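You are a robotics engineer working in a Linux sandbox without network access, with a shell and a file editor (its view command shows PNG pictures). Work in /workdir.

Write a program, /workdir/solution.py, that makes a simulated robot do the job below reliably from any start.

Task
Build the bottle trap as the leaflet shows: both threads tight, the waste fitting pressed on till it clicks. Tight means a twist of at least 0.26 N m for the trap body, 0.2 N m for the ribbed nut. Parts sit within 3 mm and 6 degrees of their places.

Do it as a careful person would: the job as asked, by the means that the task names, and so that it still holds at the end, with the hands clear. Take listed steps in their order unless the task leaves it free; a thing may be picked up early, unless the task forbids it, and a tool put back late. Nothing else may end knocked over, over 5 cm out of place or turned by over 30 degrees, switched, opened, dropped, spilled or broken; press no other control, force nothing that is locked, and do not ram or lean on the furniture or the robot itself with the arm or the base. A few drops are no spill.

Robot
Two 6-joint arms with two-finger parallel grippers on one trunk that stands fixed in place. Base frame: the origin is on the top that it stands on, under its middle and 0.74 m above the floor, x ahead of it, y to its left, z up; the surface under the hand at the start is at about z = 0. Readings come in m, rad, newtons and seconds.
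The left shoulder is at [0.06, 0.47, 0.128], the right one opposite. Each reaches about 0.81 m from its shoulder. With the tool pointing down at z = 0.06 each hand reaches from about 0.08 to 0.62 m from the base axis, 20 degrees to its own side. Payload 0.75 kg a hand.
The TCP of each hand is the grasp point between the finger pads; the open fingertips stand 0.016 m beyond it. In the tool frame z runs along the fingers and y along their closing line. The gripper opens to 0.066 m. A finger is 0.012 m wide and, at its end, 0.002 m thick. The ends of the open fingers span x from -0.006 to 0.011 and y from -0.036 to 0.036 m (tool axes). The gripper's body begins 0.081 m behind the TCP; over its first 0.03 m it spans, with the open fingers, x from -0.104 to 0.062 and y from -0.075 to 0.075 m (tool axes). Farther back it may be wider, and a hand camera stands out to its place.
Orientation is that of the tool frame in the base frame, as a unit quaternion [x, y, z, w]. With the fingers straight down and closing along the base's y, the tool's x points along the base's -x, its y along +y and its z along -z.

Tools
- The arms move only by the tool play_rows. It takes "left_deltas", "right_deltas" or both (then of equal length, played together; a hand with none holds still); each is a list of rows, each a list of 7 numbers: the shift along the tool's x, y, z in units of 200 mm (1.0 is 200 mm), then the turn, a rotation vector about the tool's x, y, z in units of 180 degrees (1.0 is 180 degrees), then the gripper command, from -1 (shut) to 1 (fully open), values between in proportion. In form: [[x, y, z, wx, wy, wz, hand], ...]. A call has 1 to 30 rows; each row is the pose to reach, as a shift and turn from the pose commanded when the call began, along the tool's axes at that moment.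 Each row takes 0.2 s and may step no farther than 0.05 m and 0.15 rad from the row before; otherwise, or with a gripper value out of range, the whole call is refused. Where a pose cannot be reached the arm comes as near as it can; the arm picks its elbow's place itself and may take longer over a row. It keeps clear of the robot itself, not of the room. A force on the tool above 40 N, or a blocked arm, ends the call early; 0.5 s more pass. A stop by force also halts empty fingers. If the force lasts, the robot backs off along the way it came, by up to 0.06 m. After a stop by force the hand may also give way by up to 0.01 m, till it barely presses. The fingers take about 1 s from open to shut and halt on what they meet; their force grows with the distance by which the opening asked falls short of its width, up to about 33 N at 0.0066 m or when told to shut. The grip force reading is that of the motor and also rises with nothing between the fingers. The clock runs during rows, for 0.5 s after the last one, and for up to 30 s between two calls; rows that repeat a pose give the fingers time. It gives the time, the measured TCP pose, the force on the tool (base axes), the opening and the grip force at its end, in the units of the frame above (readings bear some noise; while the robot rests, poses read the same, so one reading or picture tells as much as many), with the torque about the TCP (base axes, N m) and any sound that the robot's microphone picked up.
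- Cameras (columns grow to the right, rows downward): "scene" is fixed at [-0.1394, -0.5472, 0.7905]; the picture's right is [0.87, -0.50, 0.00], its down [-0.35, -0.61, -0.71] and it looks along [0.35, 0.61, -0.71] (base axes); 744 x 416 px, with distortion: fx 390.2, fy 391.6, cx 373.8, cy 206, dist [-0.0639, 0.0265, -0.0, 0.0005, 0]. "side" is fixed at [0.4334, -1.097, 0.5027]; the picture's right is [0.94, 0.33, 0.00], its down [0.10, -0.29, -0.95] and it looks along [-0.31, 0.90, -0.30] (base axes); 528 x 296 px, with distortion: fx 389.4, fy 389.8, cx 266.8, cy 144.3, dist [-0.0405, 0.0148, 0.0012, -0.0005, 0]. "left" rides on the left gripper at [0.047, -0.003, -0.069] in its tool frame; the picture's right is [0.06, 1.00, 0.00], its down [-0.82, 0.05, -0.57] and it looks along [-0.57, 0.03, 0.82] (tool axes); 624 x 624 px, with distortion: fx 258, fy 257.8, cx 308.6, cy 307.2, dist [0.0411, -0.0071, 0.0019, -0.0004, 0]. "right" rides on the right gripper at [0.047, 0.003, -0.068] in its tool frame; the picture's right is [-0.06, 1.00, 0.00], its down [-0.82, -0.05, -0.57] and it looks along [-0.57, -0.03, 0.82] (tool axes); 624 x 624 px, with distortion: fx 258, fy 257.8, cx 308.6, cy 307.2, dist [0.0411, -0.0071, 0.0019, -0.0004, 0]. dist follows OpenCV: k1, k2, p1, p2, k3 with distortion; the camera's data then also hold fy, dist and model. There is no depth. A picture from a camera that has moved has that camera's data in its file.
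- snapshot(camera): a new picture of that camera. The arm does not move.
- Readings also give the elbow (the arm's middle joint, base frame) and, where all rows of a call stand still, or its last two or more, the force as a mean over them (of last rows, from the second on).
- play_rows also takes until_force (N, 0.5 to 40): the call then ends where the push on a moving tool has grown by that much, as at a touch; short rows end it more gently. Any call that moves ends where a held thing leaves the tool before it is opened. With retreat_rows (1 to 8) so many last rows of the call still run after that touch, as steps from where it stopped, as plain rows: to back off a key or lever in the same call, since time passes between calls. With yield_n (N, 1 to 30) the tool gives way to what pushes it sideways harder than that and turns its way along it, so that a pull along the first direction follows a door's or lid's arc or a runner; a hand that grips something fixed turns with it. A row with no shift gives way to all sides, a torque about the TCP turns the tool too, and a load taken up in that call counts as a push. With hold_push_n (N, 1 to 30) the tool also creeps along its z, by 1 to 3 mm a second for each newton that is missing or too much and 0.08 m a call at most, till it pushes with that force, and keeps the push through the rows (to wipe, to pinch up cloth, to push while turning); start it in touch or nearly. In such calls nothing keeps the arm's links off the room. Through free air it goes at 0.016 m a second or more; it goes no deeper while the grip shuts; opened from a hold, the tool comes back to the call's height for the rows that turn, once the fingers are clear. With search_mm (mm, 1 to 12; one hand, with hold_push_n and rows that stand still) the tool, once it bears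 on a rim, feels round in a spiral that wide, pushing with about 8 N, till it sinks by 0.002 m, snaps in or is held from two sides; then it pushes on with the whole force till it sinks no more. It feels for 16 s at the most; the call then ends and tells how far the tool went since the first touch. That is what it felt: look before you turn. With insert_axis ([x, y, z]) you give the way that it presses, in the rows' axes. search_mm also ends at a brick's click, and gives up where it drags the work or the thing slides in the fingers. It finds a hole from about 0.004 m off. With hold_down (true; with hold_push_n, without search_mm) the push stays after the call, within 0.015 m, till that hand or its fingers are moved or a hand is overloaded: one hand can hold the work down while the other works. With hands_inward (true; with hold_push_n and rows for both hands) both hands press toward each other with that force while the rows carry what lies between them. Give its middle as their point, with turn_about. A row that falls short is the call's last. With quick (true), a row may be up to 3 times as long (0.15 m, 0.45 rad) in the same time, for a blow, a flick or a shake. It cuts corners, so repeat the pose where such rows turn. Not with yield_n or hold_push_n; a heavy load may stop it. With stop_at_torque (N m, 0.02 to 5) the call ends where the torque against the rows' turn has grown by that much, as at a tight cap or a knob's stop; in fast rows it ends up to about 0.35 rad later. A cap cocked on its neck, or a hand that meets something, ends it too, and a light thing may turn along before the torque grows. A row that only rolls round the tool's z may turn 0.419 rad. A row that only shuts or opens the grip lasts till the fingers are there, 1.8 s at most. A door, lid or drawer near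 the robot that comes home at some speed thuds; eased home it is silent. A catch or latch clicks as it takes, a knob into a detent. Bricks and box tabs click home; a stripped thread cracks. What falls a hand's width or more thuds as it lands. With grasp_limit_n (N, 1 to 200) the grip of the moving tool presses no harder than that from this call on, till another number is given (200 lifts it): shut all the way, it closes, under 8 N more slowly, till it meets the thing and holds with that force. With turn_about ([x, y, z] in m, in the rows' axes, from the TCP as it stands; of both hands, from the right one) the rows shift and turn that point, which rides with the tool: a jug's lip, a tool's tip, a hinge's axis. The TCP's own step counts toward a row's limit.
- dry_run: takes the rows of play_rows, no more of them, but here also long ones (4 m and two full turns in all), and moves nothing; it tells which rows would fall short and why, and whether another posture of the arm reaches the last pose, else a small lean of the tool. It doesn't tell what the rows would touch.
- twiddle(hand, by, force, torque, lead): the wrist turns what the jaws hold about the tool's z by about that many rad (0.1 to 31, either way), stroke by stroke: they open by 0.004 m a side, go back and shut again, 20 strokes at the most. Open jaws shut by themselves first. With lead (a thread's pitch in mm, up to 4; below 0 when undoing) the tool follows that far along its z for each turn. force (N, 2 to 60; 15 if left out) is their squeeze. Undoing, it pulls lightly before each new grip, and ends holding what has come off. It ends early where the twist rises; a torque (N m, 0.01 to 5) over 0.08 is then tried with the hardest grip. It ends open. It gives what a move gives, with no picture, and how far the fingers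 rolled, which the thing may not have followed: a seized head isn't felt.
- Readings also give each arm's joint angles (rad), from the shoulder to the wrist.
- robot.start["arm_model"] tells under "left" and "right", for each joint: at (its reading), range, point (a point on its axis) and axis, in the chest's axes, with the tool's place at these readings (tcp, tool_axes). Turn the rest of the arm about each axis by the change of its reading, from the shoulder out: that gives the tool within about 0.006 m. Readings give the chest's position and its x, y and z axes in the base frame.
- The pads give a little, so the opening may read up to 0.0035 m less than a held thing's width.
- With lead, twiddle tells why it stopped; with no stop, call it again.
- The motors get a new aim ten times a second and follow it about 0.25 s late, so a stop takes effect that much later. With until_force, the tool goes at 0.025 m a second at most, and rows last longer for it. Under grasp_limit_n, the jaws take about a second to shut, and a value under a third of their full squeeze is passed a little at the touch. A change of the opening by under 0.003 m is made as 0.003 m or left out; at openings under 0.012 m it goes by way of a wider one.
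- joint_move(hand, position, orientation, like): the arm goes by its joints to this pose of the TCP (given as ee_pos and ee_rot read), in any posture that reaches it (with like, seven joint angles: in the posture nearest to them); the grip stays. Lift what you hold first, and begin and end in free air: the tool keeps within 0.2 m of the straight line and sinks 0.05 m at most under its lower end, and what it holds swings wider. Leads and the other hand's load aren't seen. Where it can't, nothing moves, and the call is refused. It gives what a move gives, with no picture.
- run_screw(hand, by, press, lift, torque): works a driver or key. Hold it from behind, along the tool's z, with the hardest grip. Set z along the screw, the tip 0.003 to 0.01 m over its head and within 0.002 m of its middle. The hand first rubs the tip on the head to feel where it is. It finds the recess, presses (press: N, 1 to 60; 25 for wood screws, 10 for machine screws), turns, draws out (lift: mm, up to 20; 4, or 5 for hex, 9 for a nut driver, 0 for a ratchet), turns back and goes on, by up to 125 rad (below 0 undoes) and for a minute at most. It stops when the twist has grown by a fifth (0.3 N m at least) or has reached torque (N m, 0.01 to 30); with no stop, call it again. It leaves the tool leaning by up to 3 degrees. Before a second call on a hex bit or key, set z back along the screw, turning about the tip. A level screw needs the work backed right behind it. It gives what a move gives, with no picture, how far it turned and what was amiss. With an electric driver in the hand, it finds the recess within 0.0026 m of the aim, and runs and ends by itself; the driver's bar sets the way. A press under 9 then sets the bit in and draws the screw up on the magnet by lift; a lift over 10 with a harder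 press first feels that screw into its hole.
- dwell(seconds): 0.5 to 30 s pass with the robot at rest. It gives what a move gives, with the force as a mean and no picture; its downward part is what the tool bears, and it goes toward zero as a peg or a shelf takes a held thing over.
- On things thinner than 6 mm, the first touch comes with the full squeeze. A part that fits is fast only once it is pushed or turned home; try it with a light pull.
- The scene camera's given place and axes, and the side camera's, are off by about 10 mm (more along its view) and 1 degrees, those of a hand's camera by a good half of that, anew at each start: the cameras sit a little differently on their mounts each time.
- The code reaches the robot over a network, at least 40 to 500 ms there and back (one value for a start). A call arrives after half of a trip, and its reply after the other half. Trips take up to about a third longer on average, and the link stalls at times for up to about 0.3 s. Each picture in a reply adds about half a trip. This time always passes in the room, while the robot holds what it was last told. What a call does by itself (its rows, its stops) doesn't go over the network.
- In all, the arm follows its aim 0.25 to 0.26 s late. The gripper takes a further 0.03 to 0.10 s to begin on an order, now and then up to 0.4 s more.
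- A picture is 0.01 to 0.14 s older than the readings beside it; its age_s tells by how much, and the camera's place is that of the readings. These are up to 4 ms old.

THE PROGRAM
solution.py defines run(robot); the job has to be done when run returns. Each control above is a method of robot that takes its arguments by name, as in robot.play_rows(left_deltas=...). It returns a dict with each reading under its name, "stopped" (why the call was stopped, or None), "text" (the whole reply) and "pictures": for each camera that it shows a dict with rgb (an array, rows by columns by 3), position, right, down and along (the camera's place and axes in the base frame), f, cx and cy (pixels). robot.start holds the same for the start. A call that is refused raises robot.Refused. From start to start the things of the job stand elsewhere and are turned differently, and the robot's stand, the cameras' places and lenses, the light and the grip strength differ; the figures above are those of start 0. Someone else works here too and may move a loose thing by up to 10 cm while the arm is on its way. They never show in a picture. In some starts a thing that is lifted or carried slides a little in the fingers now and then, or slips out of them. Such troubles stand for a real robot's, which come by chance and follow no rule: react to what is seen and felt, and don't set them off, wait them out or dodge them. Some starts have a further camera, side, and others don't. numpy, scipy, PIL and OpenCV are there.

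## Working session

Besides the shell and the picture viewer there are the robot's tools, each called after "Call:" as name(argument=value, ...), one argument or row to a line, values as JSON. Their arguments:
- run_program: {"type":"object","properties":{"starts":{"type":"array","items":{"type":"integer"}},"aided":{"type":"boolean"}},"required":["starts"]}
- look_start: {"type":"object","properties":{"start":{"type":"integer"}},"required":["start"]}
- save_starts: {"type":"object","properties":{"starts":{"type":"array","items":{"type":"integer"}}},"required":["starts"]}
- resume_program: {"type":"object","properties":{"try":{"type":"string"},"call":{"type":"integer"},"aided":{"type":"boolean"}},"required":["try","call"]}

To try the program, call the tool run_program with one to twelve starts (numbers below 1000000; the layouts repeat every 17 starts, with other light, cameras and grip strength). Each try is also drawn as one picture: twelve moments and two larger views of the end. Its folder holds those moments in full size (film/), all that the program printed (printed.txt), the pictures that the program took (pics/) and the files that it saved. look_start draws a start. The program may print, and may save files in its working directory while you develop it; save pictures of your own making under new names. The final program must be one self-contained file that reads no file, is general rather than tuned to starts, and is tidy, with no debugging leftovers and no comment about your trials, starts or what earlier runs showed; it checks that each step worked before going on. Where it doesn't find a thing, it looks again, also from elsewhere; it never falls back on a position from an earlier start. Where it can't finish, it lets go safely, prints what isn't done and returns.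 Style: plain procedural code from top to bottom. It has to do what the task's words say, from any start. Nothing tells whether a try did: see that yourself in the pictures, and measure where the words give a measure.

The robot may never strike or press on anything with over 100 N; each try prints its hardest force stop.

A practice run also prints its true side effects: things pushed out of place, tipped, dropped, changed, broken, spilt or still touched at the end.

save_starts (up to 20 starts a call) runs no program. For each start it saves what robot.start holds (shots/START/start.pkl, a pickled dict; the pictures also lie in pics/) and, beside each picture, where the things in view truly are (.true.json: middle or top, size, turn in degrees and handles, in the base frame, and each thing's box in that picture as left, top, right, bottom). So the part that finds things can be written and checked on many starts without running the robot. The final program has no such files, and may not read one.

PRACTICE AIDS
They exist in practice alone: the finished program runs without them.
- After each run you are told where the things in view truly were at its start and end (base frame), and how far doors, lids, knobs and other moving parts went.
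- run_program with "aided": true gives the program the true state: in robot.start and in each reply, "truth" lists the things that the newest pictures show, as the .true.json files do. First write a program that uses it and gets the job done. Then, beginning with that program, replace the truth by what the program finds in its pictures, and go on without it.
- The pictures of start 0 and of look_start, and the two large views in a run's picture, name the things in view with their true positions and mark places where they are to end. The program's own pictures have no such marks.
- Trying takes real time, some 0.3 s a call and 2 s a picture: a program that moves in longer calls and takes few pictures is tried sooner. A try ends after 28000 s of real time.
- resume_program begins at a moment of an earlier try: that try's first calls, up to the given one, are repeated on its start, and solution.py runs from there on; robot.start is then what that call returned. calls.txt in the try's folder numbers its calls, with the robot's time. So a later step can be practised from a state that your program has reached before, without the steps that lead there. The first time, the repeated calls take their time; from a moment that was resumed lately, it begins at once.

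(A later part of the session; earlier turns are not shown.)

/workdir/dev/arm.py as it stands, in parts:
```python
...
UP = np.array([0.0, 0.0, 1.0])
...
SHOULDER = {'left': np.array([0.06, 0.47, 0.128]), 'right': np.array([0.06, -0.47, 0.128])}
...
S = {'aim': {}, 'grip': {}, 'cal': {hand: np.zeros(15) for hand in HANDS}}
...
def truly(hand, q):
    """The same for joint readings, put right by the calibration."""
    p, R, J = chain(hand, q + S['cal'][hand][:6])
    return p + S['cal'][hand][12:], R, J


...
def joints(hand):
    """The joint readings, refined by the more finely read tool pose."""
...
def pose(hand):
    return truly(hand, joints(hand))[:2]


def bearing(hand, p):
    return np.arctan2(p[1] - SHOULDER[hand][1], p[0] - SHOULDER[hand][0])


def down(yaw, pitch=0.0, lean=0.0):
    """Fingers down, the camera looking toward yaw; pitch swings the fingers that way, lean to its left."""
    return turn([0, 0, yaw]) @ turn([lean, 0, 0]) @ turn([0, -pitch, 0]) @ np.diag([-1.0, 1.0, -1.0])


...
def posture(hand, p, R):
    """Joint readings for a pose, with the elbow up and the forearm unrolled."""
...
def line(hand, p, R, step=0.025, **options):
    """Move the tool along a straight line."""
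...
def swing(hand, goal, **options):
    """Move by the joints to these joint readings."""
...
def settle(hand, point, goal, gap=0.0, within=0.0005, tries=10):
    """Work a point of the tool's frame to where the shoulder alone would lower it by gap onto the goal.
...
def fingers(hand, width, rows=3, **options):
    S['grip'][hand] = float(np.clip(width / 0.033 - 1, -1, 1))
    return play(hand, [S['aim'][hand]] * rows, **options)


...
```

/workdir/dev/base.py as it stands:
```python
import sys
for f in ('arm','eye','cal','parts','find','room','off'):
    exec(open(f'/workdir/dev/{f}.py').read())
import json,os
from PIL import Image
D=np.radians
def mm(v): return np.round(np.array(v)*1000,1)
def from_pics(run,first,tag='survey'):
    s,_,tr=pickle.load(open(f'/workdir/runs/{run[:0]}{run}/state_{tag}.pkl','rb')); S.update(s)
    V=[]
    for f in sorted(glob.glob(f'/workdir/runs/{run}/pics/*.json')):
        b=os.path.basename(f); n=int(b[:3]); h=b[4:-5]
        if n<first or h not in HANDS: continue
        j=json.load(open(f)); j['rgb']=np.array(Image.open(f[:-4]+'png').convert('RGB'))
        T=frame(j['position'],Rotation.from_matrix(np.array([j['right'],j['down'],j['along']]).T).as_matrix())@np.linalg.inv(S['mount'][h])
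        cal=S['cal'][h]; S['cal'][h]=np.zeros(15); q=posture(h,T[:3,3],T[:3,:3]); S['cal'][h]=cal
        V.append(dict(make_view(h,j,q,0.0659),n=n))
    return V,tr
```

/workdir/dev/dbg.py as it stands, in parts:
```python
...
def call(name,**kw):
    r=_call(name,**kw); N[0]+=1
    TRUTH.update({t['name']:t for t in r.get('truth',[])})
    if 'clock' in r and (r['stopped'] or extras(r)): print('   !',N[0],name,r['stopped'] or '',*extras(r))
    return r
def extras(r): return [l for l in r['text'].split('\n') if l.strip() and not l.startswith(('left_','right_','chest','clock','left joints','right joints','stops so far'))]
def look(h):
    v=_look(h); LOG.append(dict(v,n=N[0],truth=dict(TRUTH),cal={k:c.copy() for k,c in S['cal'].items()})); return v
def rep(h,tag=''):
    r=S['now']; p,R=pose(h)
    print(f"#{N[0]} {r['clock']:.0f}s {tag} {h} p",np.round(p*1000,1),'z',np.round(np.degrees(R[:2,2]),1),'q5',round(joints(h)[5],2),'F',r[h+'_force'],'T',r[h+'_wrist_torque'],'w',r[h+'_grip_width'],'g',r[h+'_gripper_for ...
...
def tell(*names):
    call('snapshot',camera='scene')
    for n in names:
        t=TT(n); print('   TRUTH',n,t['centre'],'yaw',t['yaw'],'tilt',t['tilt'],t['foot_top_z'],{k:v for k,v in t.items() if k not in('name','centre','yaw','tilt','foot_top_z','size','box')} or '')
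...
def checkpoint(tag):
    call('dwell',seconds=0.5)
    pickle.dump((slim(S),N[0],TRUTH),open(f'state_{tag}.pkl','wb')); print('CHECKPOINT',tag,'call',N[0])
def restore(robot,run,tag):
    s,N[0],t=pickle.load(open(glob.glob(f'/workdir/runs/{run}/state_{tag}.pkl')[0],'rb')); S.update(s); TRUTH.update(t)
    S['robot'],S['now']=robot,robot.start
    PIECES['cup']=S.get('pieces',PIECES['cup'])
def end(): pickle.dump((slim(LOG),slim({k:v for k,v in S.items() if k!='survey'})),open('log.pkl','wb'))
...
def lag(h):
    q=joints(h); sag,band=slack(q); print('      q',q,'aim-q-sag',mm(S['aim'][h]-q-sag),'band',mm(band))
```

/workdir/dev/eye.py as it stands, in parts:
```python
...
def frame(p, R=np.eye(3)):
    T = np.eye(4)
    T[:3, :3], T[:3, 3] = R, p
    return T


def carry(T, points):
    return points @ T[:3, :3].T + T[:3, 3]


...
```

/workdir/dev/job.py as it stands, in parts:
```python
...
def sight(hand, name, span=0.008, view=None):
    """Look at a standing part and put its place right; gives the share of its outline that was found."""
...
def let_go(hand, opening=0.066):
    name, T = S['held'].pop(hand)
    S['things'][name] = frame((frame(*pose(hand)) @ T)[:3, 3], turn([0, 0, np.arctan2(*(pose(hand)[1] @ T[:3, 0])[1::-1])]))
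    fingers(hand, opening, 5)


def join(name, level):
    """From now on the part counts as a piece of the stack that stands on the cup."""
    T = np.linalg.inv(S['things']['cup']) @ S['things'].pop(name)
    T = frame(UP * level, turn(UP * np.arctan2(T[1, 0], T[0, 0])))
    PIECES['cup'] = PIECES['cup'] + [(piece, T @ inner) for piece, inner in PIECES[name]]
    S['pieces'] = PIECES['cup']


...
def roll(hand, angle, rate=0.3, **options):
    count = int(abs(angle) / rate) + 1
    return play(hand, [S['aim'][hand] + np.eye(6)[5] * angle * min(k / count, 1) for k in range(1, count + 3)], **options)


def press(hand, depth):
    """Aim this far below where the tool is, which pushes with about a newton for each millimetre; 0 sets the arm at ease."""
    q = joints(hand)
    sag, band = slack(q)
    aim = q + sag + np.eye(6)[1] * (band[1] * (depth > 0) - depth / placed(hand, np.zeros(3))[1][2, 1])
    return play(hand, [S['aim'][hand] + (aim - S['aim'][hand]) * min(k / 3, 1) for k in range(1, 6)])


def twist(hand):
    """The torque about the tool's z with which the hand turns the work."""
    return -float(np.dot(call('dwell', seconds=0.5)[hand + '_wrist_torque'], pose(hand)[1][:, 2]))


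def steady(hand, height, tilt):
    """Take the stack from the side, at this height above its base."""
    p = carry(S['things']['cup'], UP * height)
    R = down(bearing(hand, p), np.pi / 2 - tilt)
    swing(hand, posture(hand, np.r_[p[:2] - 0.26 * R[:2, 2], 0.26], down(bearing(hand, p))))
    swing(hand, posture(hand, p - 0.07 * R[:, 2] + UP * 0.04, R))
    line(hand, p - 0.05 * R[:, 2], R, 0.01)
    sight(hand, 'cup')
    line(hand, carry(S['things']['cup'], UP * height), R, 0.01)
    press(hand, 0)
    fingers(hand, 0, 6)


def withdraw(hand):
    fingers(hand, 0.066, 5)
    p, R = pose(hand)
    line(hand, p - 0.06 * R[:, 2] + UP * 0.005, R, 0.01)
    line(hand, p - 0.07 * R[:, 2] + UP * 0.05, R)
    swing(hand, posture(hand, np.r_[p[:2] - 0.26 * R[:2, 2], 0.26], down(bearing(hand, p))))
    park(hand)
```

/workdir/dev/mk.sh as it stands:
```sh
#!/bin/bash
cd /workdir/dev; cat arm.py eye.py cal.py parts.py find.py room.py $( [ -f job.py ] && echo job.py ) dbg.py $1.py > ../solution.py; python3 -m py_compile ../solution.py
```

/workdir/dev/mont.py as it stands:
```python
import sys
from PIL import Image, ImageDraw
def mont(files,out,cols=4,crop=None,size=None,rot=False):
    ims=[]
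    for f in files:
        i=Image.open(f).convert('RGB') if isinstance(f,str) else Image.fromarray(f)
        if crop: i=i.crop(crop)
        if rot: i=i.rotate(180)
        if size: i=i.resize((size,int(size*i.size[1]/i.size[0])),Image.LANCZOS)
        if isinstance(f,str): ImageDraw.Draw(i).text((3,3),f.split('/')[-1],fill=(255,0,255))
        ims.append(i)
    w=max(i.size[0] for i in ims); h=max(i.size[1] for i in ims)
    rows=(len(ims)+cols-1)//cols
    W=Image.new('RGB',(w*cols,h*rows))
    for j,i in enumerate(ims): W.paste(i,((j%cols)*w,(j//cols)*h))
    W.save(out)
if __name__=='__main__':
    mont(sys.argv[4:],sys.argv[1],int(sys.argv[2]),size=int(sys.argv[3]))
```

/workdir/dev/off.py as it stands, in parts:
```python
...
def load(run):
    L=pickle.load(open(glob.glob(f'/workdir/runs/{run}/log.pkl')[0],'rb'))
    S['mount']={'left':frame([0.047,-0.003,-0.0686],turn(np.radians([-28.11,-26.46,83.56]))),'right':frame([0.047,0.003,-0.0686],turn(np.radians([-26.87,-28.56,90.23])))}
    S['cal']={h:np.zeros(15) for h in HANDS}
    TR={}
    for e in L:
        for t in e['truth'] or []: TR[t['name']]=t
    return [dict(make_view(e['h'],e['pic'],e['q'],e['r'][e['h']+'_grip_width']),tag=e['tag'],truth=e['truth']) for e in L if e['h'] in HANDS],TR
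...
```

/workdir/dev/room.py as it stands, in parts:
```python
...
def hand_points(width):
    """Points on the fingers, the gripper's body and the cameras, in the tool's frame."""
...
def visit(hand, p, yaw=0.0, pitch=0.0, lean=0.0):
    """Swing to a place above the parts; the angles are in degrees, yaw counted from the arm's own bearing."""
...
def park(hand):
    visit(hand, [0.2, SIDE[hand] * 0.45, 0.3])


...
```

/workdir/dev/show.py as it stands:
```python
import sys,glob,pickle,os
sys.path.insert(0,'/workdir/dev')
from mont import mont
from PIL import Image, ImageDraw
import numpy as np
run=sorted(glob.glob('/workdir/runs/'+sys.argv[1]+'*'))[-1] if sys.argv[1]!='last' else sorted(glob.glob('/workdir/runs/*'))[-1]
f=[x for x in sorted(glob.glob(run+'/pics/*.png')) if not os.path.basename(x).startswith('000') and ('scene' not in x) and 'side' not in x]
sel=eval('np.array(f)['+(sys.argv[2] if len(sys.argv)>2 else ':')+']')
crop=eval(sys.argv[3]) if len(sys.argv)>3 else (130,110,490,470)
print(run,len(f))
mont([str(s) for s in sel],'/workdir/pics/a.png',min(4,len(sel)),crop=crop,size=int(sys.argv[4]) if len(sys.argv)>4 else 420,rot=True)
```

Call:
resume_program(
  try="032_start5",
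  call=401,
  aided=true,
)

```text
start 5: the program ran to its end; ended at 881 s after 64 calls; force stops 0; side effects: trap nut is still touched; picture: runs/033_start5/film.png
truly, at the start (base frame, m): sediment cup middle [0.101, 0.011, 0.024], turned -77.0 degrees; sealing ring middle [0.04, 0.226, 0.014], turned -84.0 degrees; dip tube middle [0.213, 0.241, 0.067], turned -133.0 degrees; rubber washer middle [0.084, -0.204, 0.015], turned -75.0 degrees; waste strainer middle [0.248, -0.213, 0.021], turned -100.0 degrees; trap body middle [0.132, 0.262, 0.043], turned -84.0 degrees; ribbed nut middle [0.123, -0.297, 0.017], turned -86.0 degrees; waste fitting middle [0.158, -0.183, 0.027], turned 138.0 degrees; trap leaflet middle [0.482, 0.052, 0.133], turned -77.0 degrees; trap parts tray middle [0.11, 0.233, 0.009], turned -84.0 degrees; waste parts tray middle [0.163, -0.229, 0.007], turned -75.0 degrees
truly, at the end (base frame, m): sediment cup middle [0.154, 0.004, 0.025], turned -75.0 degrees; sealing ring middle [0.154, 0.005, 0.039], turned 155.0 degrees; dip tube middle [0.155, 0.006, 0.111], turned -151.0 degrees; rubber washer middle [0.155, 0.006, 0.125], turned -26.0 degrees; waste strainer middle [0.248, -0.213, 0.021], turned -100.0 degrees; trap body middle [0.157, -0.008, 0.08], turned -80.0 degrees; ribbed nut middle [0.155, 0.006, 0.125], turned -85.0 degrees; waste fitting middle [0.158, -0.183, 0.027], turned 138.0 degrees; trap parts tray middle [0.11, 0.233, 0.009], turned -84.0 degrees; waste parts tray middle [0.163, -0.229, 0.007], turned -75.0 degrees; trap leaflet middle [0.482, 0.052, 0.133], turned -77.0 degrees
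048, 0.173] 
   sight cup [152.5   3.7  -0.1] moved [ 0.6  0.3 -0.2] 0.71
   TRUTH washer [0.154, 0.005, 0.124] yaw -28.0 tilt 0 [0.121, 0.127] 
   TRUTH tube [0.154, 0.004, 0.111] yaw -153.0 tilt 0 [0.048, 0.173] 
CHECKPOINT washer call 418
   yaw 0 merit 0.02
   sight nut [ 120.3 -297.2    4. ] moved [0.2 0.4 0.4] 0.72
   sight nut [ 120.5 -297.     4.2] moved [0.1 0.2 0.2] 0.72
   miss [-0.1  0.   0.7] True
#430 824s shut right p [ 120.5 -296.7   25.1] z [-0.4  0.2] q5 0.0 F [0.3, 1.1, -0.4] T [-0.25, 0.08, -0.04] w 0.0474 g 33.2
   held nut [-0.   0.2 20.7] tilt [ 0.6 -0.1] moved [-0.   0.4 -0. ] 0.73
   TRUTH nut [0.124, -0.295, 0.05] yaw -86.0 tilt 0 [0.037, 0.063] 
   held nut [-2.1  0.  20.8] tilt [1.1 0.7] moved [-2.1 -0.2  0.1] 0.65
   sight cup [152.2   3.3  -0.1] moved [-0.3 -0.4 -0. ] 0.56
   offered True [-0.1  0.1  2.9]
   TRUTH nut [0.154, 0.003, 0.177] yaw -85.0 tilt 1 [0.164, 0.191] 
   TRUTH tube [0.154, 0.004, 0.111] yaw -153.0 tilt 0 [0.048, 0.173] 
0.00011972136767887664
[  0.2   0.5 -16.4]
#448 857s  right p [152.8   3.  165.5] z [-2.  -3.5] q5 0.0 F [0.4, 3.0, 0.0] T [-0.2, -0.06, -0.02] w 0.0465 g 29.6
   TRUTH nut [0.154, 0.005, 0.158] yaw -85.0 tilt 3 [0.143, 0.173] 
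   TRUTH tube [0.154, 0.005, 0.111] yaw -153.0 tilt 0 [0.048, 0.173] 
[153.1   3.4 140.8]
#452 861s  right p [153.    1.8 161.6] z [-0.9 -1.1] q5 0.0 F [5.2, 24.8, 5.3] T [-0.4, 0.14, 0.01] w 0.0465 g 30.5
   TRUTH nut [0.154, 0.003, 0.154] yaw -85.0 tilt 1 [0.14, 0.167] 
   TRUTH tube [0.154, 0.004, 0.111] yaw -152.0 tilt 0 [0.048, 0.173] 
[151.9   3.4 128.3]
#454 864s  right p [151.8   1.5 149.1] z [-0.8 -0.6] q5 0.01 F [3.6, 16.7, 1.6] T [-0.32, 0.03, 0.01] w 0.0465 g 30.0
   TRUTH nut [0.153, 0.003, 0.142] yaw -85.0 tilt 0 [0.128, 0.155] 
   TRUTH tube [0.154, 0.004, 0.111] yaw -152.0 tilt 0 [0.048, 0.173] 
[153.1   4.  116.8]
#456 866s  right p [153.1   2.3 137.6] z [-0.9 -1. ] q5 0.0 F [0.4, 4.7, 7.0] T [-0.39, 0.06, -0.02] w 0.0465 g 29.9
   TRUTH nut [0.155, 0.004, 0.13] yaw -85.0 tilt 1 [0.116, 0.143] 
   TRUTH tube [0.154, 0.004, 0.111] yaw -152.0 tilt 0 [0.048, 0.173] 
0.005295786683487069
[153.4   5.7 112.1]
#461 876s  right p [153.4   4.4 132.9] z [-1.  -2.3] q5 0.0 F [2.6, 11.6, 11.2] T [-0.5, 0.19, 0.0] w 0.0465 g 30.2
   TRUTH nut [0.155, 0.006, 0.125] yaw -85.0 tilt 1 [0.111, 0.139] 
   TRUTH tube [0.155, 0.006, 0.111] yaw -151.0 tilt 1 [0.048, 0.174] 
   TRUTH washer [0.155, 0.006, 0.125] yaw -26.0 tilt 1 [0.121, 0.128] 
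CHECKPOINT nut_set call 465
```

```bash
cd /workdir; cat runs/033_start5/printed.txt | cut -c1-170 | head -32; python3 dev/show.py last "[0,1,2,6,7,8,9]" "(150,160,420,430)" 400
```

```text
-0.0022733444923512536
[ -0.3   0.8 -11. ]
#402 780s  right p [151.7   4.8 177.9] z [-0.1 -1.3] q5 0.01 F [-1.6, -6.6, -6.3] T [0.09, -0.11, -0.03] w 0.0381 g 0.8
   TRUTH washer [0.153, 0.004, 0.166] yaw -31.0 tilt 0 [0.163, 0.169] 
   TRUTH tube [0.154, 0.004, 0.111] yaw -154.0 tilt 0 [0.048, 0.173] 
[  1.    0.4 -25. ]
#406 785s  right p [153.1   4.4 163.8] z [-0.5 -1.1] q5 0.01 F [4.1, 24.9, 4.5] T [-0.42, -0.03, 0.04] w 0.0381 g 0.7
   TRUTH washer [0.154, 0.004, 0.152] yaw -31.0 tilt 1 [0.149, 0.155] 
   TRUTH tube [0.153, 0.004, 0.111] yaw -154.0 tilt 0 [0.048, 0.173] 
[  0.5  -0.9 -47.7]
#408 788s  right p [152.6   2.9 141.1] z [-0.4 -0.7] q5 0.01 F [1.2, 4.2, 7.1] T [-0.39, 0.14, 0.0] w 0.0381 g 0.0
   TRUTH washer [0.154, 0.005, 0.124] yaw -28.0 tilt 0 [0.121, 0.127] 
   TRUTH tube [0.154, 0.004, 0.111] yaw -153.0 tilt 0 [0.048, 0.173] 
   TRUTH washer [0.154, 0.005, 0.124] yaw -28.0 tilt 0 [0.121, 0.127] 
   TRUTH tube [0.154, 0.004, 0.111] yaw -153.0 tilt 0 [0.048, 0.173] 
   sight cup [152.5   3.7  -0.1] moved [ 0.6  0.3 -0.2] 0.71
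   TRUTH washer [0.154, 0.005, 0.124] yaw -28.0 tilt 0 [0.121, 0.127] 
   TRUTH tube [0.154, 0.004, 0.111] yaw -153.0 tilt 0 [0.048, 0.173] 
CHECKPOINT washer call 418
   yaw 0 merit 0.02
   sight nut [ 120.3 -297.2    4. ] moved [0.2 0.4 0.4] 0.72
   sight nut [ 120.5 -297.     4.2] moved [0.1 0.2 0.2] 0.72
   miss [-0.1  0.   0.7] True
#430 824s shut right p [ 120.5 -296.7   25.1] z [-0.4  0.2] q5 0.0 F [0.3, 1.1, -0.4] T [-0.25, 0.08, -0.04] w 0.0474 g 33.2
   held nut [-0.   0.2 20.7] tilt [ 0.6 -0.1] moved [-0.   0.4 -0. ] 0.73
   TRUTH nut [0.124, -0.295, 0.05] yaw -86.0 tilt 0 [0.037, 0.063] 
   held nut [-2.1  0.  20.8] tilt [1.1 0.7] moved [-2.1 -0.2  0.1] 0.65
   sight cup [152.2   3.3  -0.1] moved [-0.3 -0.4 -0. ] 0.56
   offered True [-0.1  0.1  2.9]
   TRUTH nut [0.154, 0.003, 0.177] yaw -85.0 tilt 1 [0.164, 0.191] 
   TRUTH tube [0.154, 0.004, 0.111] yaw -153.0 tilt 0 [0.048, 0.173] 
0.00011972136767887664
/workdir/runs/033_start5 10
```

View /workdir/pics/a.png

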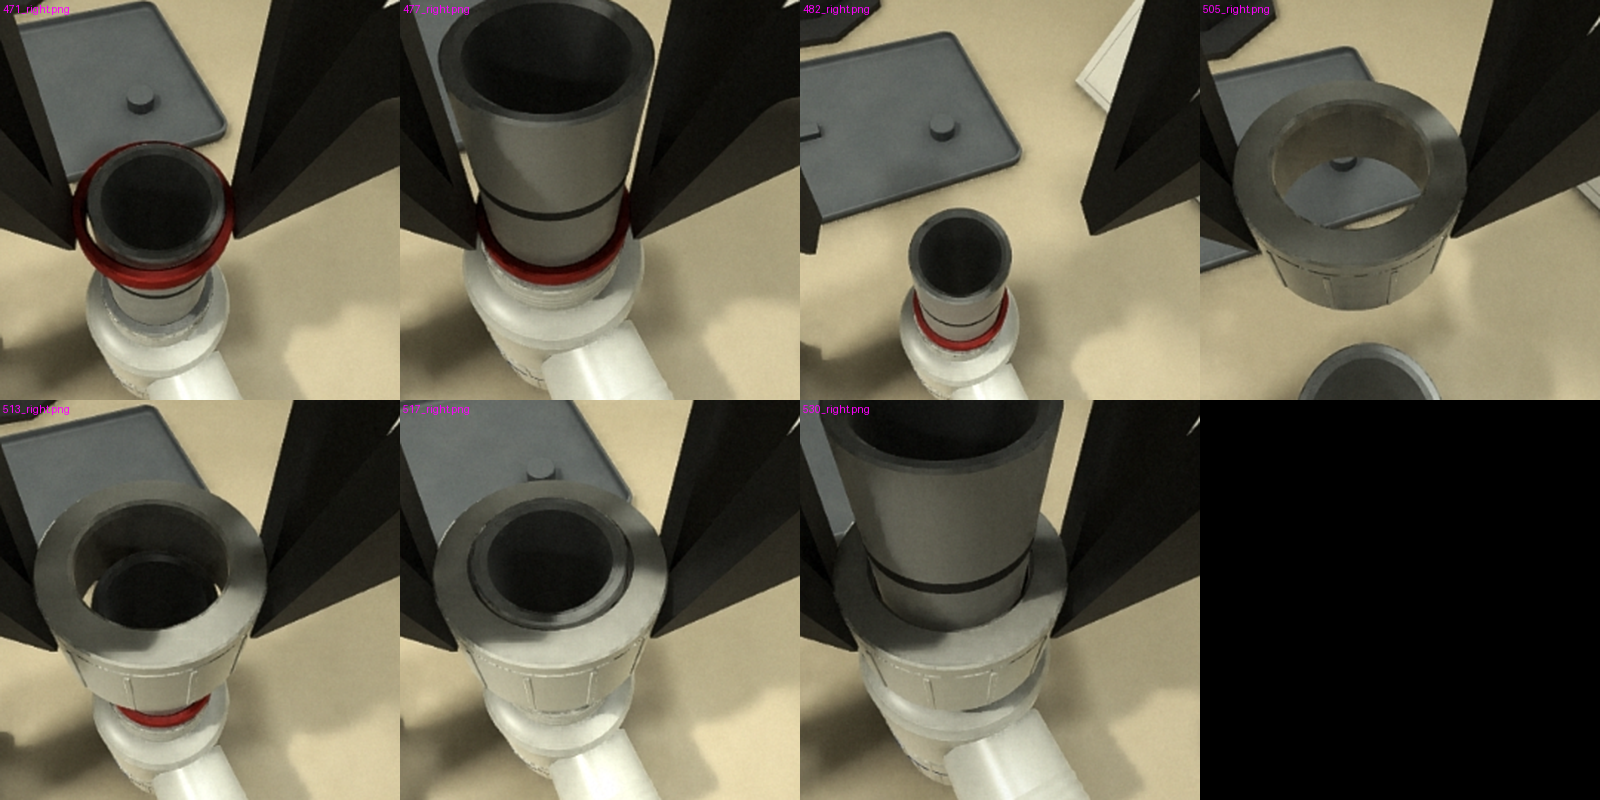

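```bash
cd /workdir; cat > dev/e7.py <<'EOF'
def rise(h,d):
    p,R=pose(h); return line(h,p+UP*d,R,0.01)
def run(robot):
  try:
    restore(robot,'033_start5','nut_set')
    h='right'; o='left'
    press(h,0); let_go(h); join('nut',0.1115); tell('nut','cup')
    p=carry(S['things']['cup'],UP*0.2); line(h,p,down(bearing(h,p)),0.01); sight(h,'cup')
    steady(o,0.078,0); rep(o); tell('nut','cup'); sight(h,'cup'); 
    roll(h,-2.8-joints(h)[5],0.4)
    p=carry(S['things']['cup'],UP*0.131); line(h,p,pose(h)[1],0.008); print(settle(h,np.zeros(3),p)); rep(h); look(o)
    checkpoint('nut_ready')
    done=False
    for stroke in range(3):
        fingers(h,0,4); press(h,0.004); rep(h,'pressed')
        for k in range(8):
            r=roll(h,0.7,0.05,stop_at_torque=0.15); rep(h); tell('nut','body')
            if r['stopped']: done=True; break
        if done: break
        press(h,0); fingers(h,0.06,4); roll(h,-2.8-joints(h)[5],0.4); rep(h,'back')
    checkpoint('nut_down')
    for k in range(20):
        roll(h,0.03); print('twist',round(twist(h),2),round(joints(h)[5],3)); tell('nut','body')
  finally: end()
EOF
dev/mk.sh e7
```

```text
(no output)
```

Call:
resume_program(
  try="033_start5",
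  call=465,
  aided=true,
)

```text
start 5: the program ran to its end; ended at 1020 s after 99 calls; force stops 2, the hardest at 40 N; side effects: trap nut is still touched; picture: runs/034_start5/film.png
truly, at the start (base frame, m): sediment cup middle [0.101, 0.011, 0.024], turned -77.0 degrees; sealing ring middle [0.04, 0.226, 0.014], turned -84.0 degrees; dip tube middle [0.213, 0.241, 0.067], turned -133.0 degrees; rubber washer middle [0.084, -0.204, 0.015], turned -75.0 degrees; waste strainer middle [0.248, -0.213, 0.021], turned -100.0 degrees; trap body middle [0.132, 0.262, 0.043], turned -84.0 degrees; ribbed nut middle [0.123, -0.297, 0.017], turned -86.0 degrees; waste fitting middle [0.158, -0.183, 0.027], turned 138.0 degrees; trap leaflet middle [0.482, 0.052, 0.133], turned -77.0 degrees; trap parts tray middle [0.11, 0.233, 0.009], turned -84.0 degrees; waste parts tray middle [0.163, -0.229, 0.007], turned -75.0 degrees
truly, at the end (base frame, m): sediment cup middle [0.154, -0.047, 0.026], turned -33.0 degrees; sealing ring middle [0.153, -0.048, 0.04], turned -164.0 degrees; dip tube middle [0.15, -0.054, 0.112], turned -121.0 degrees; rubber washer middle [0.15, -0.055, 0.126], turned 4.0 degrees; waste strainer middle [0.248, -0.213, 0.021], turned -100.0 degrees; trap body middle [0.162, -0.059, 0.081], turned -38.0 degrees; ribbed nut middle [0.15, -0.055, 0.126], turned -35.0 degrees; waste fitting middle [0.158, -0.183, 0.027], turned 138.0 degrees; trap parts tray middle [0.11, 0.233, 0.009], turned -84.0 degrees; waste parts tray middle [0.163, -0.229, 0.007], turned -75.0 degrees; trap leaflet middle [0.482, 0.052, 0.133], turned -77.0 degrees
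6.0 tilt 1 [0.112, 0.139] 
   TRUTH body [0.166, -0.054, 0.08] yaw -39.0 tilt 1 [0.04, 0.119] 
twist 1.36 -1.19
   TRUTH nut [0.154, -0.047, 0.125] yaw -36.0 tilt 2 [0.112, 0.139] 
   TRUTH body [0.165, -0.054, 0.08] yaw -39.0 tilt 2 [0.04, 0.12] 
   ! 529 play_rows stopped in row 3 (right hand): the force on the tool passed its limit at 40 N (the readings are from after the stop) (hand on the other arm); the commanded pose is now the measured one stopped in row 3 (right hand): the force on the tool passed its limit at 40 N (the readings are from after the stop) (hand on the other arm); the commanded pose is now the measured one
twist 0.08 -1.155
   TRUTH nut [0.152, -0.049, 0.126] yaw -36.0 tilt 3 [0.111, 0.14] 
   TRUTH body [0.164, -0.056, 0.08] yaw -39.0 tilt 3 [0.04, 0.12] 
twist 0.29 -1.148
   TRUTH nut [0.152, -0.049, 0.126] yaw -36.0 tilt 3 [0.111, 0.14] 
   TRUTH body [0.164, -0.056, 0.08] yaw -39.0 tilt 3 [0.04, 0.121] 
twist 0.51 -1.126
   TRUTH nut [0.151, -0.05, 0.126] yaw -36.0 tilt 3 [0.111, 0.14] 
   TRUTH body [0.163, -0.056, 0.08] yaw -39.0 tilt 3 [0.04, 0.121] 
twist 0.47 -1.096
   TRUTH nut [0.15, -0.051, 0.126] yaw -36.0 tilt 4 [0.111, 0.141] 
   TRUTH body [0.162, -0.057, 0.081] yaw -39.0 tilt 4 [0.04, 0.121] 
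twist 0.69 -1.084
   TRUTH nut [0.15, -0.051, 0.126] yaw -36.0 tilt 4 [0.111, 0.141] 
   TRUTH body [0.162, -0.057, 0.081] yaw -39.0 tilt 4 [0.04, 0.122] 
twist 0.78 -1.058
   TRUTH nut [0.149, -0.051, 0.126] yaw -36.0 tilt 4 [0.111, 0.141] 
   TRUTH body [0.162, -0.057, 0.081] yaw -39.0 tilt 4 [0.04, 0.122] 
twist 0.94 -1.033
   TRUTH nut [0.149, -0.052, 0.126] yaw -36.0 tilt 4 [0.111, 0.141] 
   TRUTH body [0.162, -0.057, 0.081] yaw -38.0 tilt 4 [0.04, 0.122] 
twist 0.77 -0.998
   TRUTH nut [0.148, -0.053, 0.126] yaw -35.0 tilt 5 [0.111, 0.142] 
   TRUTH body [0.161, -0.058, 0.081] yaw -38.0 tilt 5 [0.039, 0.123] 
twist 1.01 -0.981
   TRUTH nut [0.148, -0.052, 0.126] yaw -35.0 tilt 5 [0.111, 0.142] 
   TRUTH body [0.161, -0.058, 0.081] yaw -38.0 tilt 5 [0.04, 0.123] 
twist 0.87 -0.941
   TRUTH nut [0.151, -0.054, 0.126] yaw -35.0 tilt 5 [0.111, 0.142] 
   TRUTH body [0.163, -0.059, 0.081] yaw -38.0 tilt 5 [0.039, 0.123] 
twist 0.91 -0.92
   TRUTH nut [0.15, -0.054, 0.126] yaw -35.0 tilt 5 [0.111, 0.142] 
   TRUTH body [0.163, -0.059, 0.081] yaw -38.0 tilt 5 [0.039, 0.123] 
twist 1.06 -0.895
   TRUTH nut [0.15, -0.055, 0.126] yaw -35.0 tilt 5 [0.111, 0.142] 
   TRUTH body [0.162, -0.059, 0.081] yaw -38.0 tilt 5 [0.039, 0.123]
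```

```bash
cd /workdir; cat runs/034_start5/printed.txt | cut -c1-150 | grep -v "TRUTH body" | head -62
```

```text
   TRUTH nut [0.154, 0.003, 0.125] yaw -79.0 tilt 0 [0.112, 0.138] 
   TRUTH cup [0.154, 0.003, 0.024] yaw -75.0 tilt 0 [0.0, 0.048] 
   sight cup [153.    2.6  -0.2] moved [ 0.7 -0.7 -0.1] 0.62
   ! 473 play_rows stopped in row 10 (left hand): the force on the tool passed its limit at 40 N (the readings are from after the stop) (hand on the o
   sight cup [151.7   3.6   0.2] moved [-1.3  1.   0.4] 0.78
#479 910s  left p [151.2   3.4  87.8] z [ 11.2 -56.2] q5 -0.06 F [0.0, -5.2, -6.4] T [-0.38, -0.03, 0.08] w 0.0486 g 33.3
   TRUTH nut [0.159, -0.024, 0.125] yaw -78.0 tilt 0 [0.111, 0.138] 
   TRUTH cup [0.159, -0.023, 0.024] yaw -73.0 tilt 0 [0.0, 0.048] 
   sight cup [160.2  -2.6   0.2] moved [ 8.5 -6.1  0. ] 0.28
False
#494 935s  right p [167.8 -14.3 116.2] z [ -7.5 -29.3] q5 -2.51 F [-8.2, -30.6, -6.1] T [0.46, -0.12, -0.05] w 0.066 g 0.0
CHECKPOINT nut_ready call 497
   ! 498 play_rows stopped in row 1 (left hand): the held thing left the tool; the commanded pose is now the measured one stopped in row 1 (left hand)
#499 942s pressed right p [168.3 -14.2 117.5] z [ -7.6 -29.3] q5 -2.51 F [-5.6, -27.4, -6.3] T [0.44, -0.03, 0.01] w 0.0 g 24.7
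#500 946s  right p [168.4 -13.7 117.5] z [ -7.6 -29.1] q5 -1.82 F [-0.6, -5.1, 0.1] T [-0.02, 0.17, 0.04] w 0.0 g 25.8
   TRUTH nut [0.156, -0.044, 0.125] yaw -37.0 tilt 0 [0.112, 0.138] 
   ! 502 play_rows stopped in row 12 (right hand): the torque grew by the amount asked; the commanded pose is now the measured one stopped in row 12 (
#502 950s  right p [167.3 -14.3 117.4] z [ -8.  -29.2] q5 -1.33 F [2.5, 11.5, 3.1] T [-0.37, -0.03, -0.03] w 0.0 g 25.6
   TRUTH nut [0.156, -0.044, 0.125] yaw -37.0 tilt 0 [0.112, 0.138] 
CHECKPOINT nut_down call 504
twist 0.29 -1.33
   TRUTH nut [0.156, -0.044, 0.125] yaw -37.0 tilt 0 [0.112, 0.138] 
twist 0.37 -1.305
   TRUTH nut [0.156, -0.044, 0.125] yaw -37.0 tilt 0 [0.112, 0.138] 
twist 0.71 -1.3
   TRUTH nut [0.156, -0.044, 0.125] yaw -37.0 tilt 0 [0.112, 0.138] 
twist 0.83 -1.276
   TRUTH nut [0.156, -0.045, 0.125] yaw -37.0 tilt 0 [0.112, 0.138] 
twist 1.15 -1.262
   TRUTH nut [0.156, -0.045, 0.125] yaw -37.0 tilt 0 [0.112, 0.138] 
twist 1.17 -1.243
   TRUTH nut [0.155, -0.046, 0.125] yaw -36.0 tilt 1 [0.112, 0.138] 
twist 1.3 -1.22
   TRUTH nut [0.155, -0.046, 0.125] yaw -36.0 tilt 1 [0.112, 0.139] 
twist 1.36 -1.19
   TRUTH nut [0.154, -0.047, 0.125] yaw -36.0 tilt 2 [0.112, 0.139] 
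   ! 529 play_rows stopped in row 3 (right hand): the force on the tool passed its limit at 40 N (the readings are from after the stop) (hand on the o
twist 0.08 -1.155
   TRUTH nut [0.152, -0.049, 0.126] yaw -36.0 tilt 3 [0.111, 0.14] 
twist 0.29 -1.148
   TRUTH nut [0.152, -0.049, 0.126] yaw -36.0 tilt 3 [0.111, 0.14] 
twist 0.51 -1.126
   TRUTH nut [0.151, -0.05, 0.126] yaw -36.0 tilt 3 [0.111, 0.14] 
twist 0.47 -1.096
   TRUTH nut [0.15, -0.051, 0.126] yaw -36.0 tilt 4 [0.111, 0.141] 
twist 0.69 -1.084
   TRUTH nut [0.15, -0.051, 0.126] yaw -36.0 tilt 4 [0.111, 0.141] 
twist 0.78 -1.058
   TRUTH nut [0.149, -0.051, 0.126] yaw -36.0 tilt 4 [0.111, 0.141] 
twist 0.94 -1.033
   TRUTH nut [0.149, -0.052, 0.126] yaw -36.0 tilt 4 [0.111, 0.141] 
twist 0.77 -0.998
   TRUTH nut [0.148, -0.053, 0.126] yaw -35.0 tilt 5 [0.111, 0.142] 
twist 1.01 -0.981
   TRUTH nut [0.148, -0.052, 0.126] yaw -35.0 tilt 5 [0.111, 0.142] 
twist 0.87 -0.941
   TRUTH nut [0.151, -0.054, 0.126] yaw -35.0 tilt 5 [0.111, 0.142] 
twist 0.91 -0.92
   TRUTH nut [0.15, -0.054, 0.126] yaw -35.0 tilt 5 [0.111, 0.142] 
twist 1.06 -0.895
   TRUTH nut [0.15, -0.055, 0.126] yaw -35.0 tilt 5 [0.111, 0.142] 
```

```bash
cd /workdir; grep -n "! 473" runs/034_start5/printed.txt | cut -c1-600; python3 dev/show.py last ":4" "(0,0,624,624)" 480; ls runs/034_start5/pics | head -20; ls runs/034_start5/film
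```

```text
4:   ! 473 play_rows stopped in row 10 (left hand): the force on the tool passed its limit at 40 N (the readings are from after the stop) (hand on the other arm); the commanded pose is now the measured one stopped in row 10 (left hand): the force on the tool passed its limit at 40 N (the readings are from after the stop) (hand on the other arm); the commanded pose is now the measured one
/workdir/runs/034_start5 4
538_scene.json
538_scene.png
541_right.json
541_right.png
546_left.json
546_left.png
550_scene.json
550_scene.png
552_right.json
552_right.png
566_left.json
566_left.png
571_scene.json
571_scene.png
573_scene.json
573_scene.png
577_scene.json
577_scene.png
580_scene.json
580_scene.png
00_776s.png
01_864s.png
02_946s.png
03_955s.png
04_965s.png
05_972s.png
06_982s.png
07_989s.png
08_999s.png
09_1006s.png
10_1016s.png
11_1020s.png
```

View /workdir/pics/a.png

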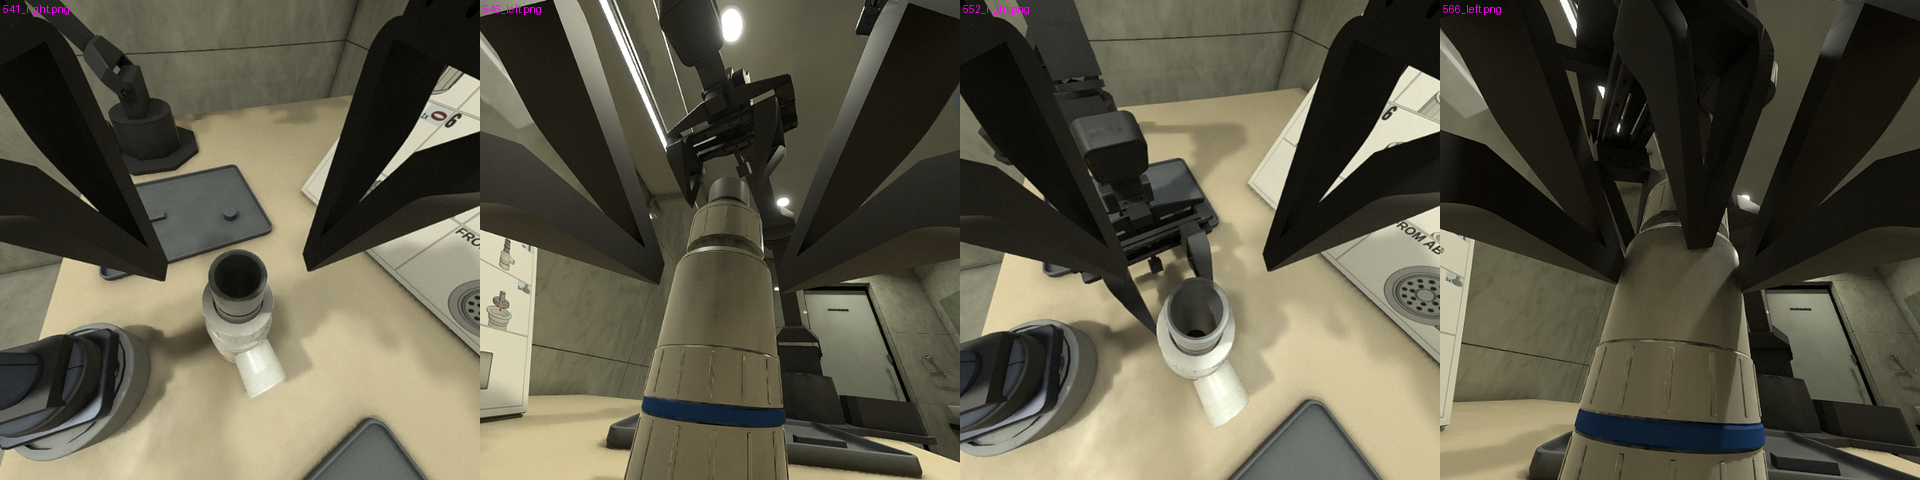

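```bash
cd /workdir; cat > dev/t6.py <<'EOF'
exec(open('/workdir/dev/base.py').read())
import pickle
s,n,t=pickle.load(open('/workdir/runs/033_start5/state_nut_set.pkl','rb')); S.update(s)
np.set_printoptions(precision=3,suppress=True,linewidth=200)
h='left'
for tilt,z,z1 in ((0,0.085,0.128),(12,0.078,0.18)):
  p=np.array([0.15,0,z]); R=down(bearing(h,p),np.radians(90-tilt))
  for back,up,rad in ((0.12,0.06,0.17),(0.14,0.05,0.14),(0.10,0.04,0.14)):
    p0=np.r_[SHOULDER[h][:2]+rad*R[:2,2]/np.linalg.norm(R[:2,2]),0.27]; a=posture(h,p0,down(bearing(h,p))); b=posture(h,p-back*R[:,2]+UP*up,R)
    pts=np.vstack([carry(frame(*truly(h,q)[:2]),hand_points(0.066)) for q in np.linspace(a,b,30)])
    r=np.linalg.norm(pts[:,:2]-p[:2],axis=1)
    print(tilt,back,up,a,b,'min r above',r[pts[:,2]>z1+0.05].min().round(3),'low',pts[:,2].min().round(3))
  for back in (0.1,0.05,0):
    pts=carry(frame(p-back*R[:,2]+UP*back*0.3,R),hand_points(0.066)); r=np.linalg.norm(pts[:,:2]-p[:2],axis=1)
    print('   in',back,'top within 0.11',pts[r<0.115,2].max().round(3),'top within .075',pts[r<0.075,2].max(initial=0).round(3),'low',pts[:,2].min().round(3))
EOF
python3 dev/t6.py; python3 - <<'EOF'
import sys; sys.path.insert(0,'/workdir/dev')
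from PIL import Image
a=Image.open('/workdir/runs/034_start5/pics/550_scene.png').crop((220,60,460,260)).resize((960,800),Image.BICUBIC); a.save('/workdir/pics/a.png')
EOF
```

```text
0 0.12 0.06 [-1.385 -0.606  1.975  0.017  1.766 -0.065] [-1.386  0.006  2.804  0.015 -1.245 -0.064] min r above 0.1 low 0.08
0 0.14 0.05 [-1.386 -0.704  2.028  0.017  1.812 -0.066] [-1.386  0.032  2.875  0.015 -1.342 -0.064] min r above 0.115 low 0.069
0 0.1 0.04 [-1.386 -0.704  2.028  0.017  1.812 -0.066] [-1.385  0.158  2.738  0.016 -1.331 -0.064] min r above 0.094 low 0.061
   in 0.1 top within 0.11 0.124 top within .075 0.0 low 0.051
   in 0.05 top within 0.11 0.127 top within .075 0.113 low 0.036
   in 0 top within 0.11 0.189 top within .075 0.112 low 0.021
12 0.12 0.06 [-1.385 -0.606  1.975  0.017  1.766 -0.065] [-1.385 -0.285  2.726  0.015 -0.666 -0.063] min r above 0.122 low 0.113
12 0.14 0.05 [-1.386 -0.704  2.028  0.017  1.812 -0.066] [-1.386 -0.333  2.795  0.014 -0.688 -0.062] min r above 0.142 low 0.108
12 0.1 0.04 [-1.386 -0.704  2.028  0.017  1.812 -0.066] [-1.385 -0.112  2.691  0.015 -0.804 -0.063] min r above 0.113 low 0.089
   in 0.1 top within 0.11 0.144 top within .075 0.0 low 0.079
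   in 0.05 top within 0.11 0.141 top within .075 0.118 low 0.054
   in 0 top within 0.11 0.207 top within .075 0.198 low 0.028
```

View /workdir/pics/a.png

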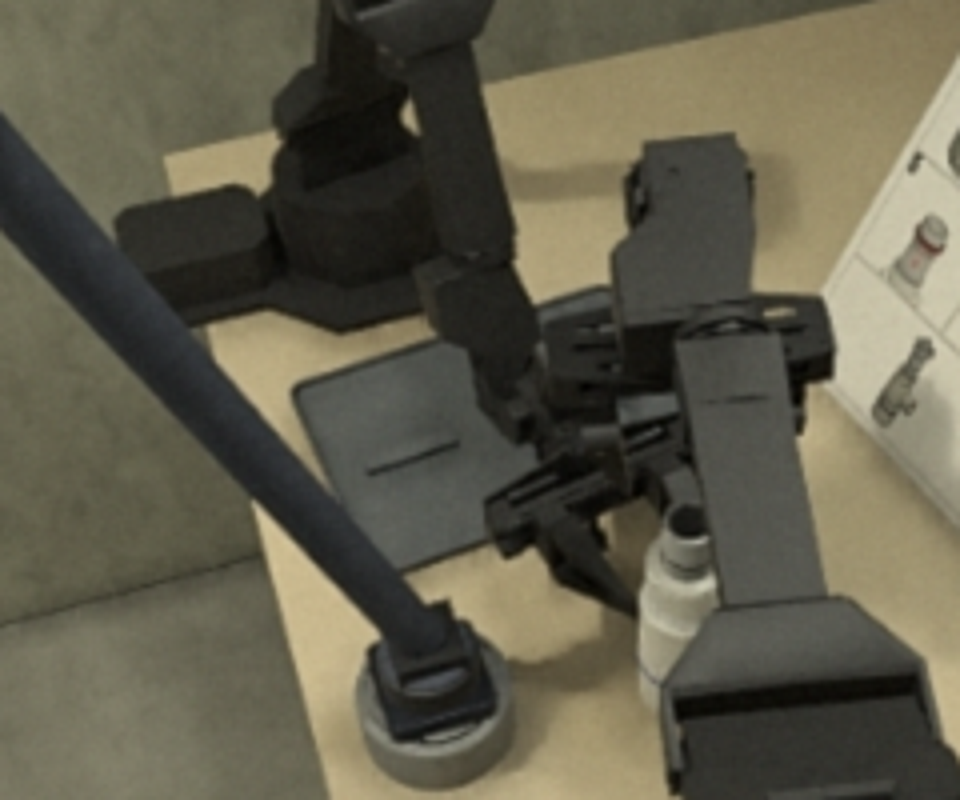

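```bash
cd /workdir; python3 - <<'EOF'
s=open('dev/job.py').read()
old=s[s.index('def steady('):]
new='''def steady(hand, height, tilt):
    """Take the stack from the side, at this height above its base."""
    p = carry(S['things']['cup'], UP * height)
    R = down(bearing(hand, p), np.pi / 2 - tilt)
    visit(hand, np.r_[p[:2] - 0.33 * R[:2, 2], 0.27])
    swing(hand, posture(hand, p - 0.13 * R[:, 2] + UP * 0.05, R)); rep(hand)
    line(hand, p - 0.05 * R[:, 2], R, 0.015); rep(hand)
    sight(hand, 'cup')
    line(hand, carry(S['things']['cup'], UP * height), R, 0.008); rep(hand); tell('cup'); lag(hand); look(hand)
    press(hand, 0); rep(hand); tell('cup')
    fingers(hand, 0, 6); rep(hand); tell('cup')


def withdraw(hand):
    fingers(hand, 0.066, 5)
    p, R = pose(hand)
    line(hand, p - 0.05 * R[:, 2], R, 0.01)
    line(hand, p - 0.13 * R[:, 2] + UP * 0.05, R)
    visit(hand, np.r_[p[:2] - 0.33 * R[:2, 2], 0.27])
    park(hand)
'''
open('dev/job.py','w').write(s.replace(old,new))
EOF
cat > dev/e7.py <<'EOF'
def rise(h,d):
    p,R=pose(h); return line(h,p+UP*d,R,0.01)
def run(robot):
  try:
    restore(robot,'033_start5','nut_set')
    h='right'; o='left'
    press(h,0); let_go(h); join('nut',0.1115); tell('nut','cup')
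    p=carry(S['things']['cup'],UP*0.2); line(h,p,down(bearing(h,p)),0.01)
    roll(h,-2.8-joints(h)[5],0.4); sight(h,'cup')
    steady(o,0.085,0); rep(o); tell('nut','cup')
    if sight(h,'cup')<0.45: return
    p=carry(S['things']['cup'],UP*0.131); line(h,p,pose(h)[1],0.008); print(settle(h,np.zeros(3),p)); rep(h); look(o)
    checkpoint('nut_ready')
  finally: end()
EOF
dev/mk.sh e7
```

```text
(no output)
```

Call:
resume_program(
  try="033_start5",
  call=465,
  aided=true,
)

```text
start 5: the program ran to its end; ended at 923 s after 23 calls; force stops 0; side effects: trap body is still touched; picture: runs/035_start5/film.png
truly, at the start (base frame, m): sediment cup middle [0.101, 0.011, 0.024], turned -77.0 degrees; sealing ring middle [0.04, 0.226, 0.014], turned -84.0 degrees; dip tube middle [0.213, 0.241, 0.067], turned -133.0 degrees; rubber washer middle [0.084, -0.204, 0.015], turned -75.0 degrees; waste strainer middle [0.248, -0.213, 0.021], turned -100.0 degrees; trap body middle [0.132, 0.262, 0.043], turned -84.0 degrees; ribbed nut middle [0.123, -0.297, 0.017], turned -86.0 degrees; waste fitting middle [0.158, -0.183, 0.027], turned 138.0 degrees; trap leaflet middle [0.482, 0.052, 0.133], turned -77.0 degrees; trap parts tray middle [0.11, 0.233, 0.009], turned -84.0 degrees; waste parts tray middle [0.163, -0.229, 0.007], turned -75.0 degrees
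truly, at the end (base frame, m): sediment cup middle [0.159, -0.026, 0.025], turned -78.0 degrees; sealing ring middle [0.158, -0.025, 0.039], turned 151.0 degrees; dip tube middle [0.159, -0.025, 0.111], turned -155.0 degrees; waste strainer middle [0.248, -0.213, 0.021], turned -100.0 degrees; trap body middle [0.161, -0.039, 0.079], turned -83.0 degrees; ribbed nut middle [0.159, -0.026, 0.125], turned -83.0 degrees; waste fitting middle [0.158, -0.183, 0.027], turned 138.0 degrees; waste parts tray middle [0.163, -0.229, 0.007], turned -75.0 degrees; trap parts tray middle [0.11, 0.233, 0.009], turned -84.0 degrees; trap leaflet middle [0.482, 0.052, 0.133], turned -77.0 degrees
   TRUTH nut [0.154, 0.003, 0.125] yaw -79.0 tilt 0 [0.112, 0.138] 
   TRUTH cup [0.154, 0.003, 0.024] yaw -75.0 tilt 0 [0.0, 0.048] 
   sight cup [152.7   2.3  -0.2] moved [ 0.4 -1.  -0.1] 0.7
#474 903s  left p [130.8 129.6 135.2] z [ 11.7 -56.1] q5 -0.06 F [4.1, -3.0, 9.8] T [0.45, 0.12, -0.09] w 0.0498 g 0.1
#475 906s  left p [141.   52.3  84.7] z [ 11.  -56.2] q5 -0.06 F [1.0, 7.6, 9.5] T [0.39, 0.04, -0.03] w 0.0498 g 0.1
   sight cup [151.7   3.7   0.3] moved [-1.   1.4  0.5] 0.78
#478 911s  left p [150.7   2.5  85.7] z [ 10.7 -56.3] q5 -0.07 F [-3.7, 9.5, 4.8] T [-0.42, -0.05, 0.08] w 0.0501 g 0.3
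   TRUTH cup [0.158, -0.025, 0.024] yaw -78.0 tilt 0 [0.0, 0.048] 
      q [-1.38   0.464  2.377  0.022 -1.281 -0.066] aim-q-sag [ 1.6 13.8 -3.8 -5.2  8.6 -0.1] band [ 2.7 17.4  7.8  2.6  3.5  3.5]
#482 916s  left p [151.4   1.5  84.7] z [ 10.7 -56.3] q5 -0.07 F [-1.7, 2.8, 0.4] T [0.34, 0.08, 0.08] w 0.0501 g 1.0
   TRUTH cup [0.159, -0.025, 0.024] yaw -78.0 tilt 0 [0.0, 0.048] 
#484 919s  left p [151.4   1.2  85. ] z [ 10.7 -56.3] q5 -0.07 F [0.7, 0.4, 0.7] T [0.27, 0.08, -0.05] w 0.0489 g 29.4
   TRUTH cup [0.159, -0.025, 0.024] yaw -78.0 tilt 0 [0.0, 0.048] 
#485 919s  left p [151.4   1.2  85. ] z [ 10.7 -56.3] q5 -0.07 F [0.7, 0.4, 0.7] T [0.27, 0.08, -0.05] w 0.0489 g 29.4
   TRUTH nut [0.159, -0.026, 0.125] yaw -83.0 tilt 0 [0.112, 0.138] 
   TRUTH cup [0.159, -0.025, 0.024] yaw -78.0 tilt 0 [0.0, 0.048] 
   sight cup [158.6  -3.9   0.3] moved [ 6.9 -7.6 -0. ] 0.24
```

```bash
cd /workdir; python3 - <<'EOF'
s=open('dev/job.py').read()
old=s[s.index('def steady('):s.index('def withdraw(')]
new='''def steady(hand, height, tilt):
    """Take the stack from the side, at this height above its base."""
    p = carry(S['things']['cup'], UP * height)
    R = down(bearing(hand, p), np.pi / 2 - tilt)
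    fingers(hand, 0.066)
    visit(hand, np.r_[p[:2] - 0.33 * R[:2, 2], 0.27])
    swing(hand, posture(hand, p - 0.13 * R[:, 2] + UP * 0.05, R))
    line(hand, p - 0.05 * R[:, 2], R, 0.015)
    sight(hand, 'cup')
    line(hand, carry(S['things']['cup'], UP * height), R, 0.008)
    press(hand, 0)
    fingers(hand, 0, 6); rep(hand)


'''
open('dev/job.py','w').write(s.replace(old,new))
s=open('dev/e7.py').read()
s=s.replace('''  finally''','''    done=False
    for stroke in range(3):
        fingers(h,0,4); press(h,0.004); rep(h,'pressed')
        for k in range(8):
            r=roll(h,0.7,0.05,stop_at_torque=0.15); rep(h); tell('nut','body')
            if r['stopped']: done=True; break
        if done: break
        press(h,0); fingers(h,0.06,4); roll(h,-2.8-joints(h)[5],0.4); rep(h,'back')
    checkpoint('nut_down')
    for k in range(16):
        r=roll(h,0.03); print('twist',round(twist(h),2),round(joints(h)[5],3)); tell('nut','body')
        if r['stopped']: break
  finally''')
open('dev/e7.py','w').write(s)
s=open('dev/dbg.py').read()
s=s.replace("print('   !',N[0],name,r['stopped'] or '',*extras(r))","print('   !',N[0],name,*(extras(r) or [r['stopped']]))")
open('dev/dbg.py','w').write(s)
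EOF
dev/mk.sh e7
```

```text
(no output)
```

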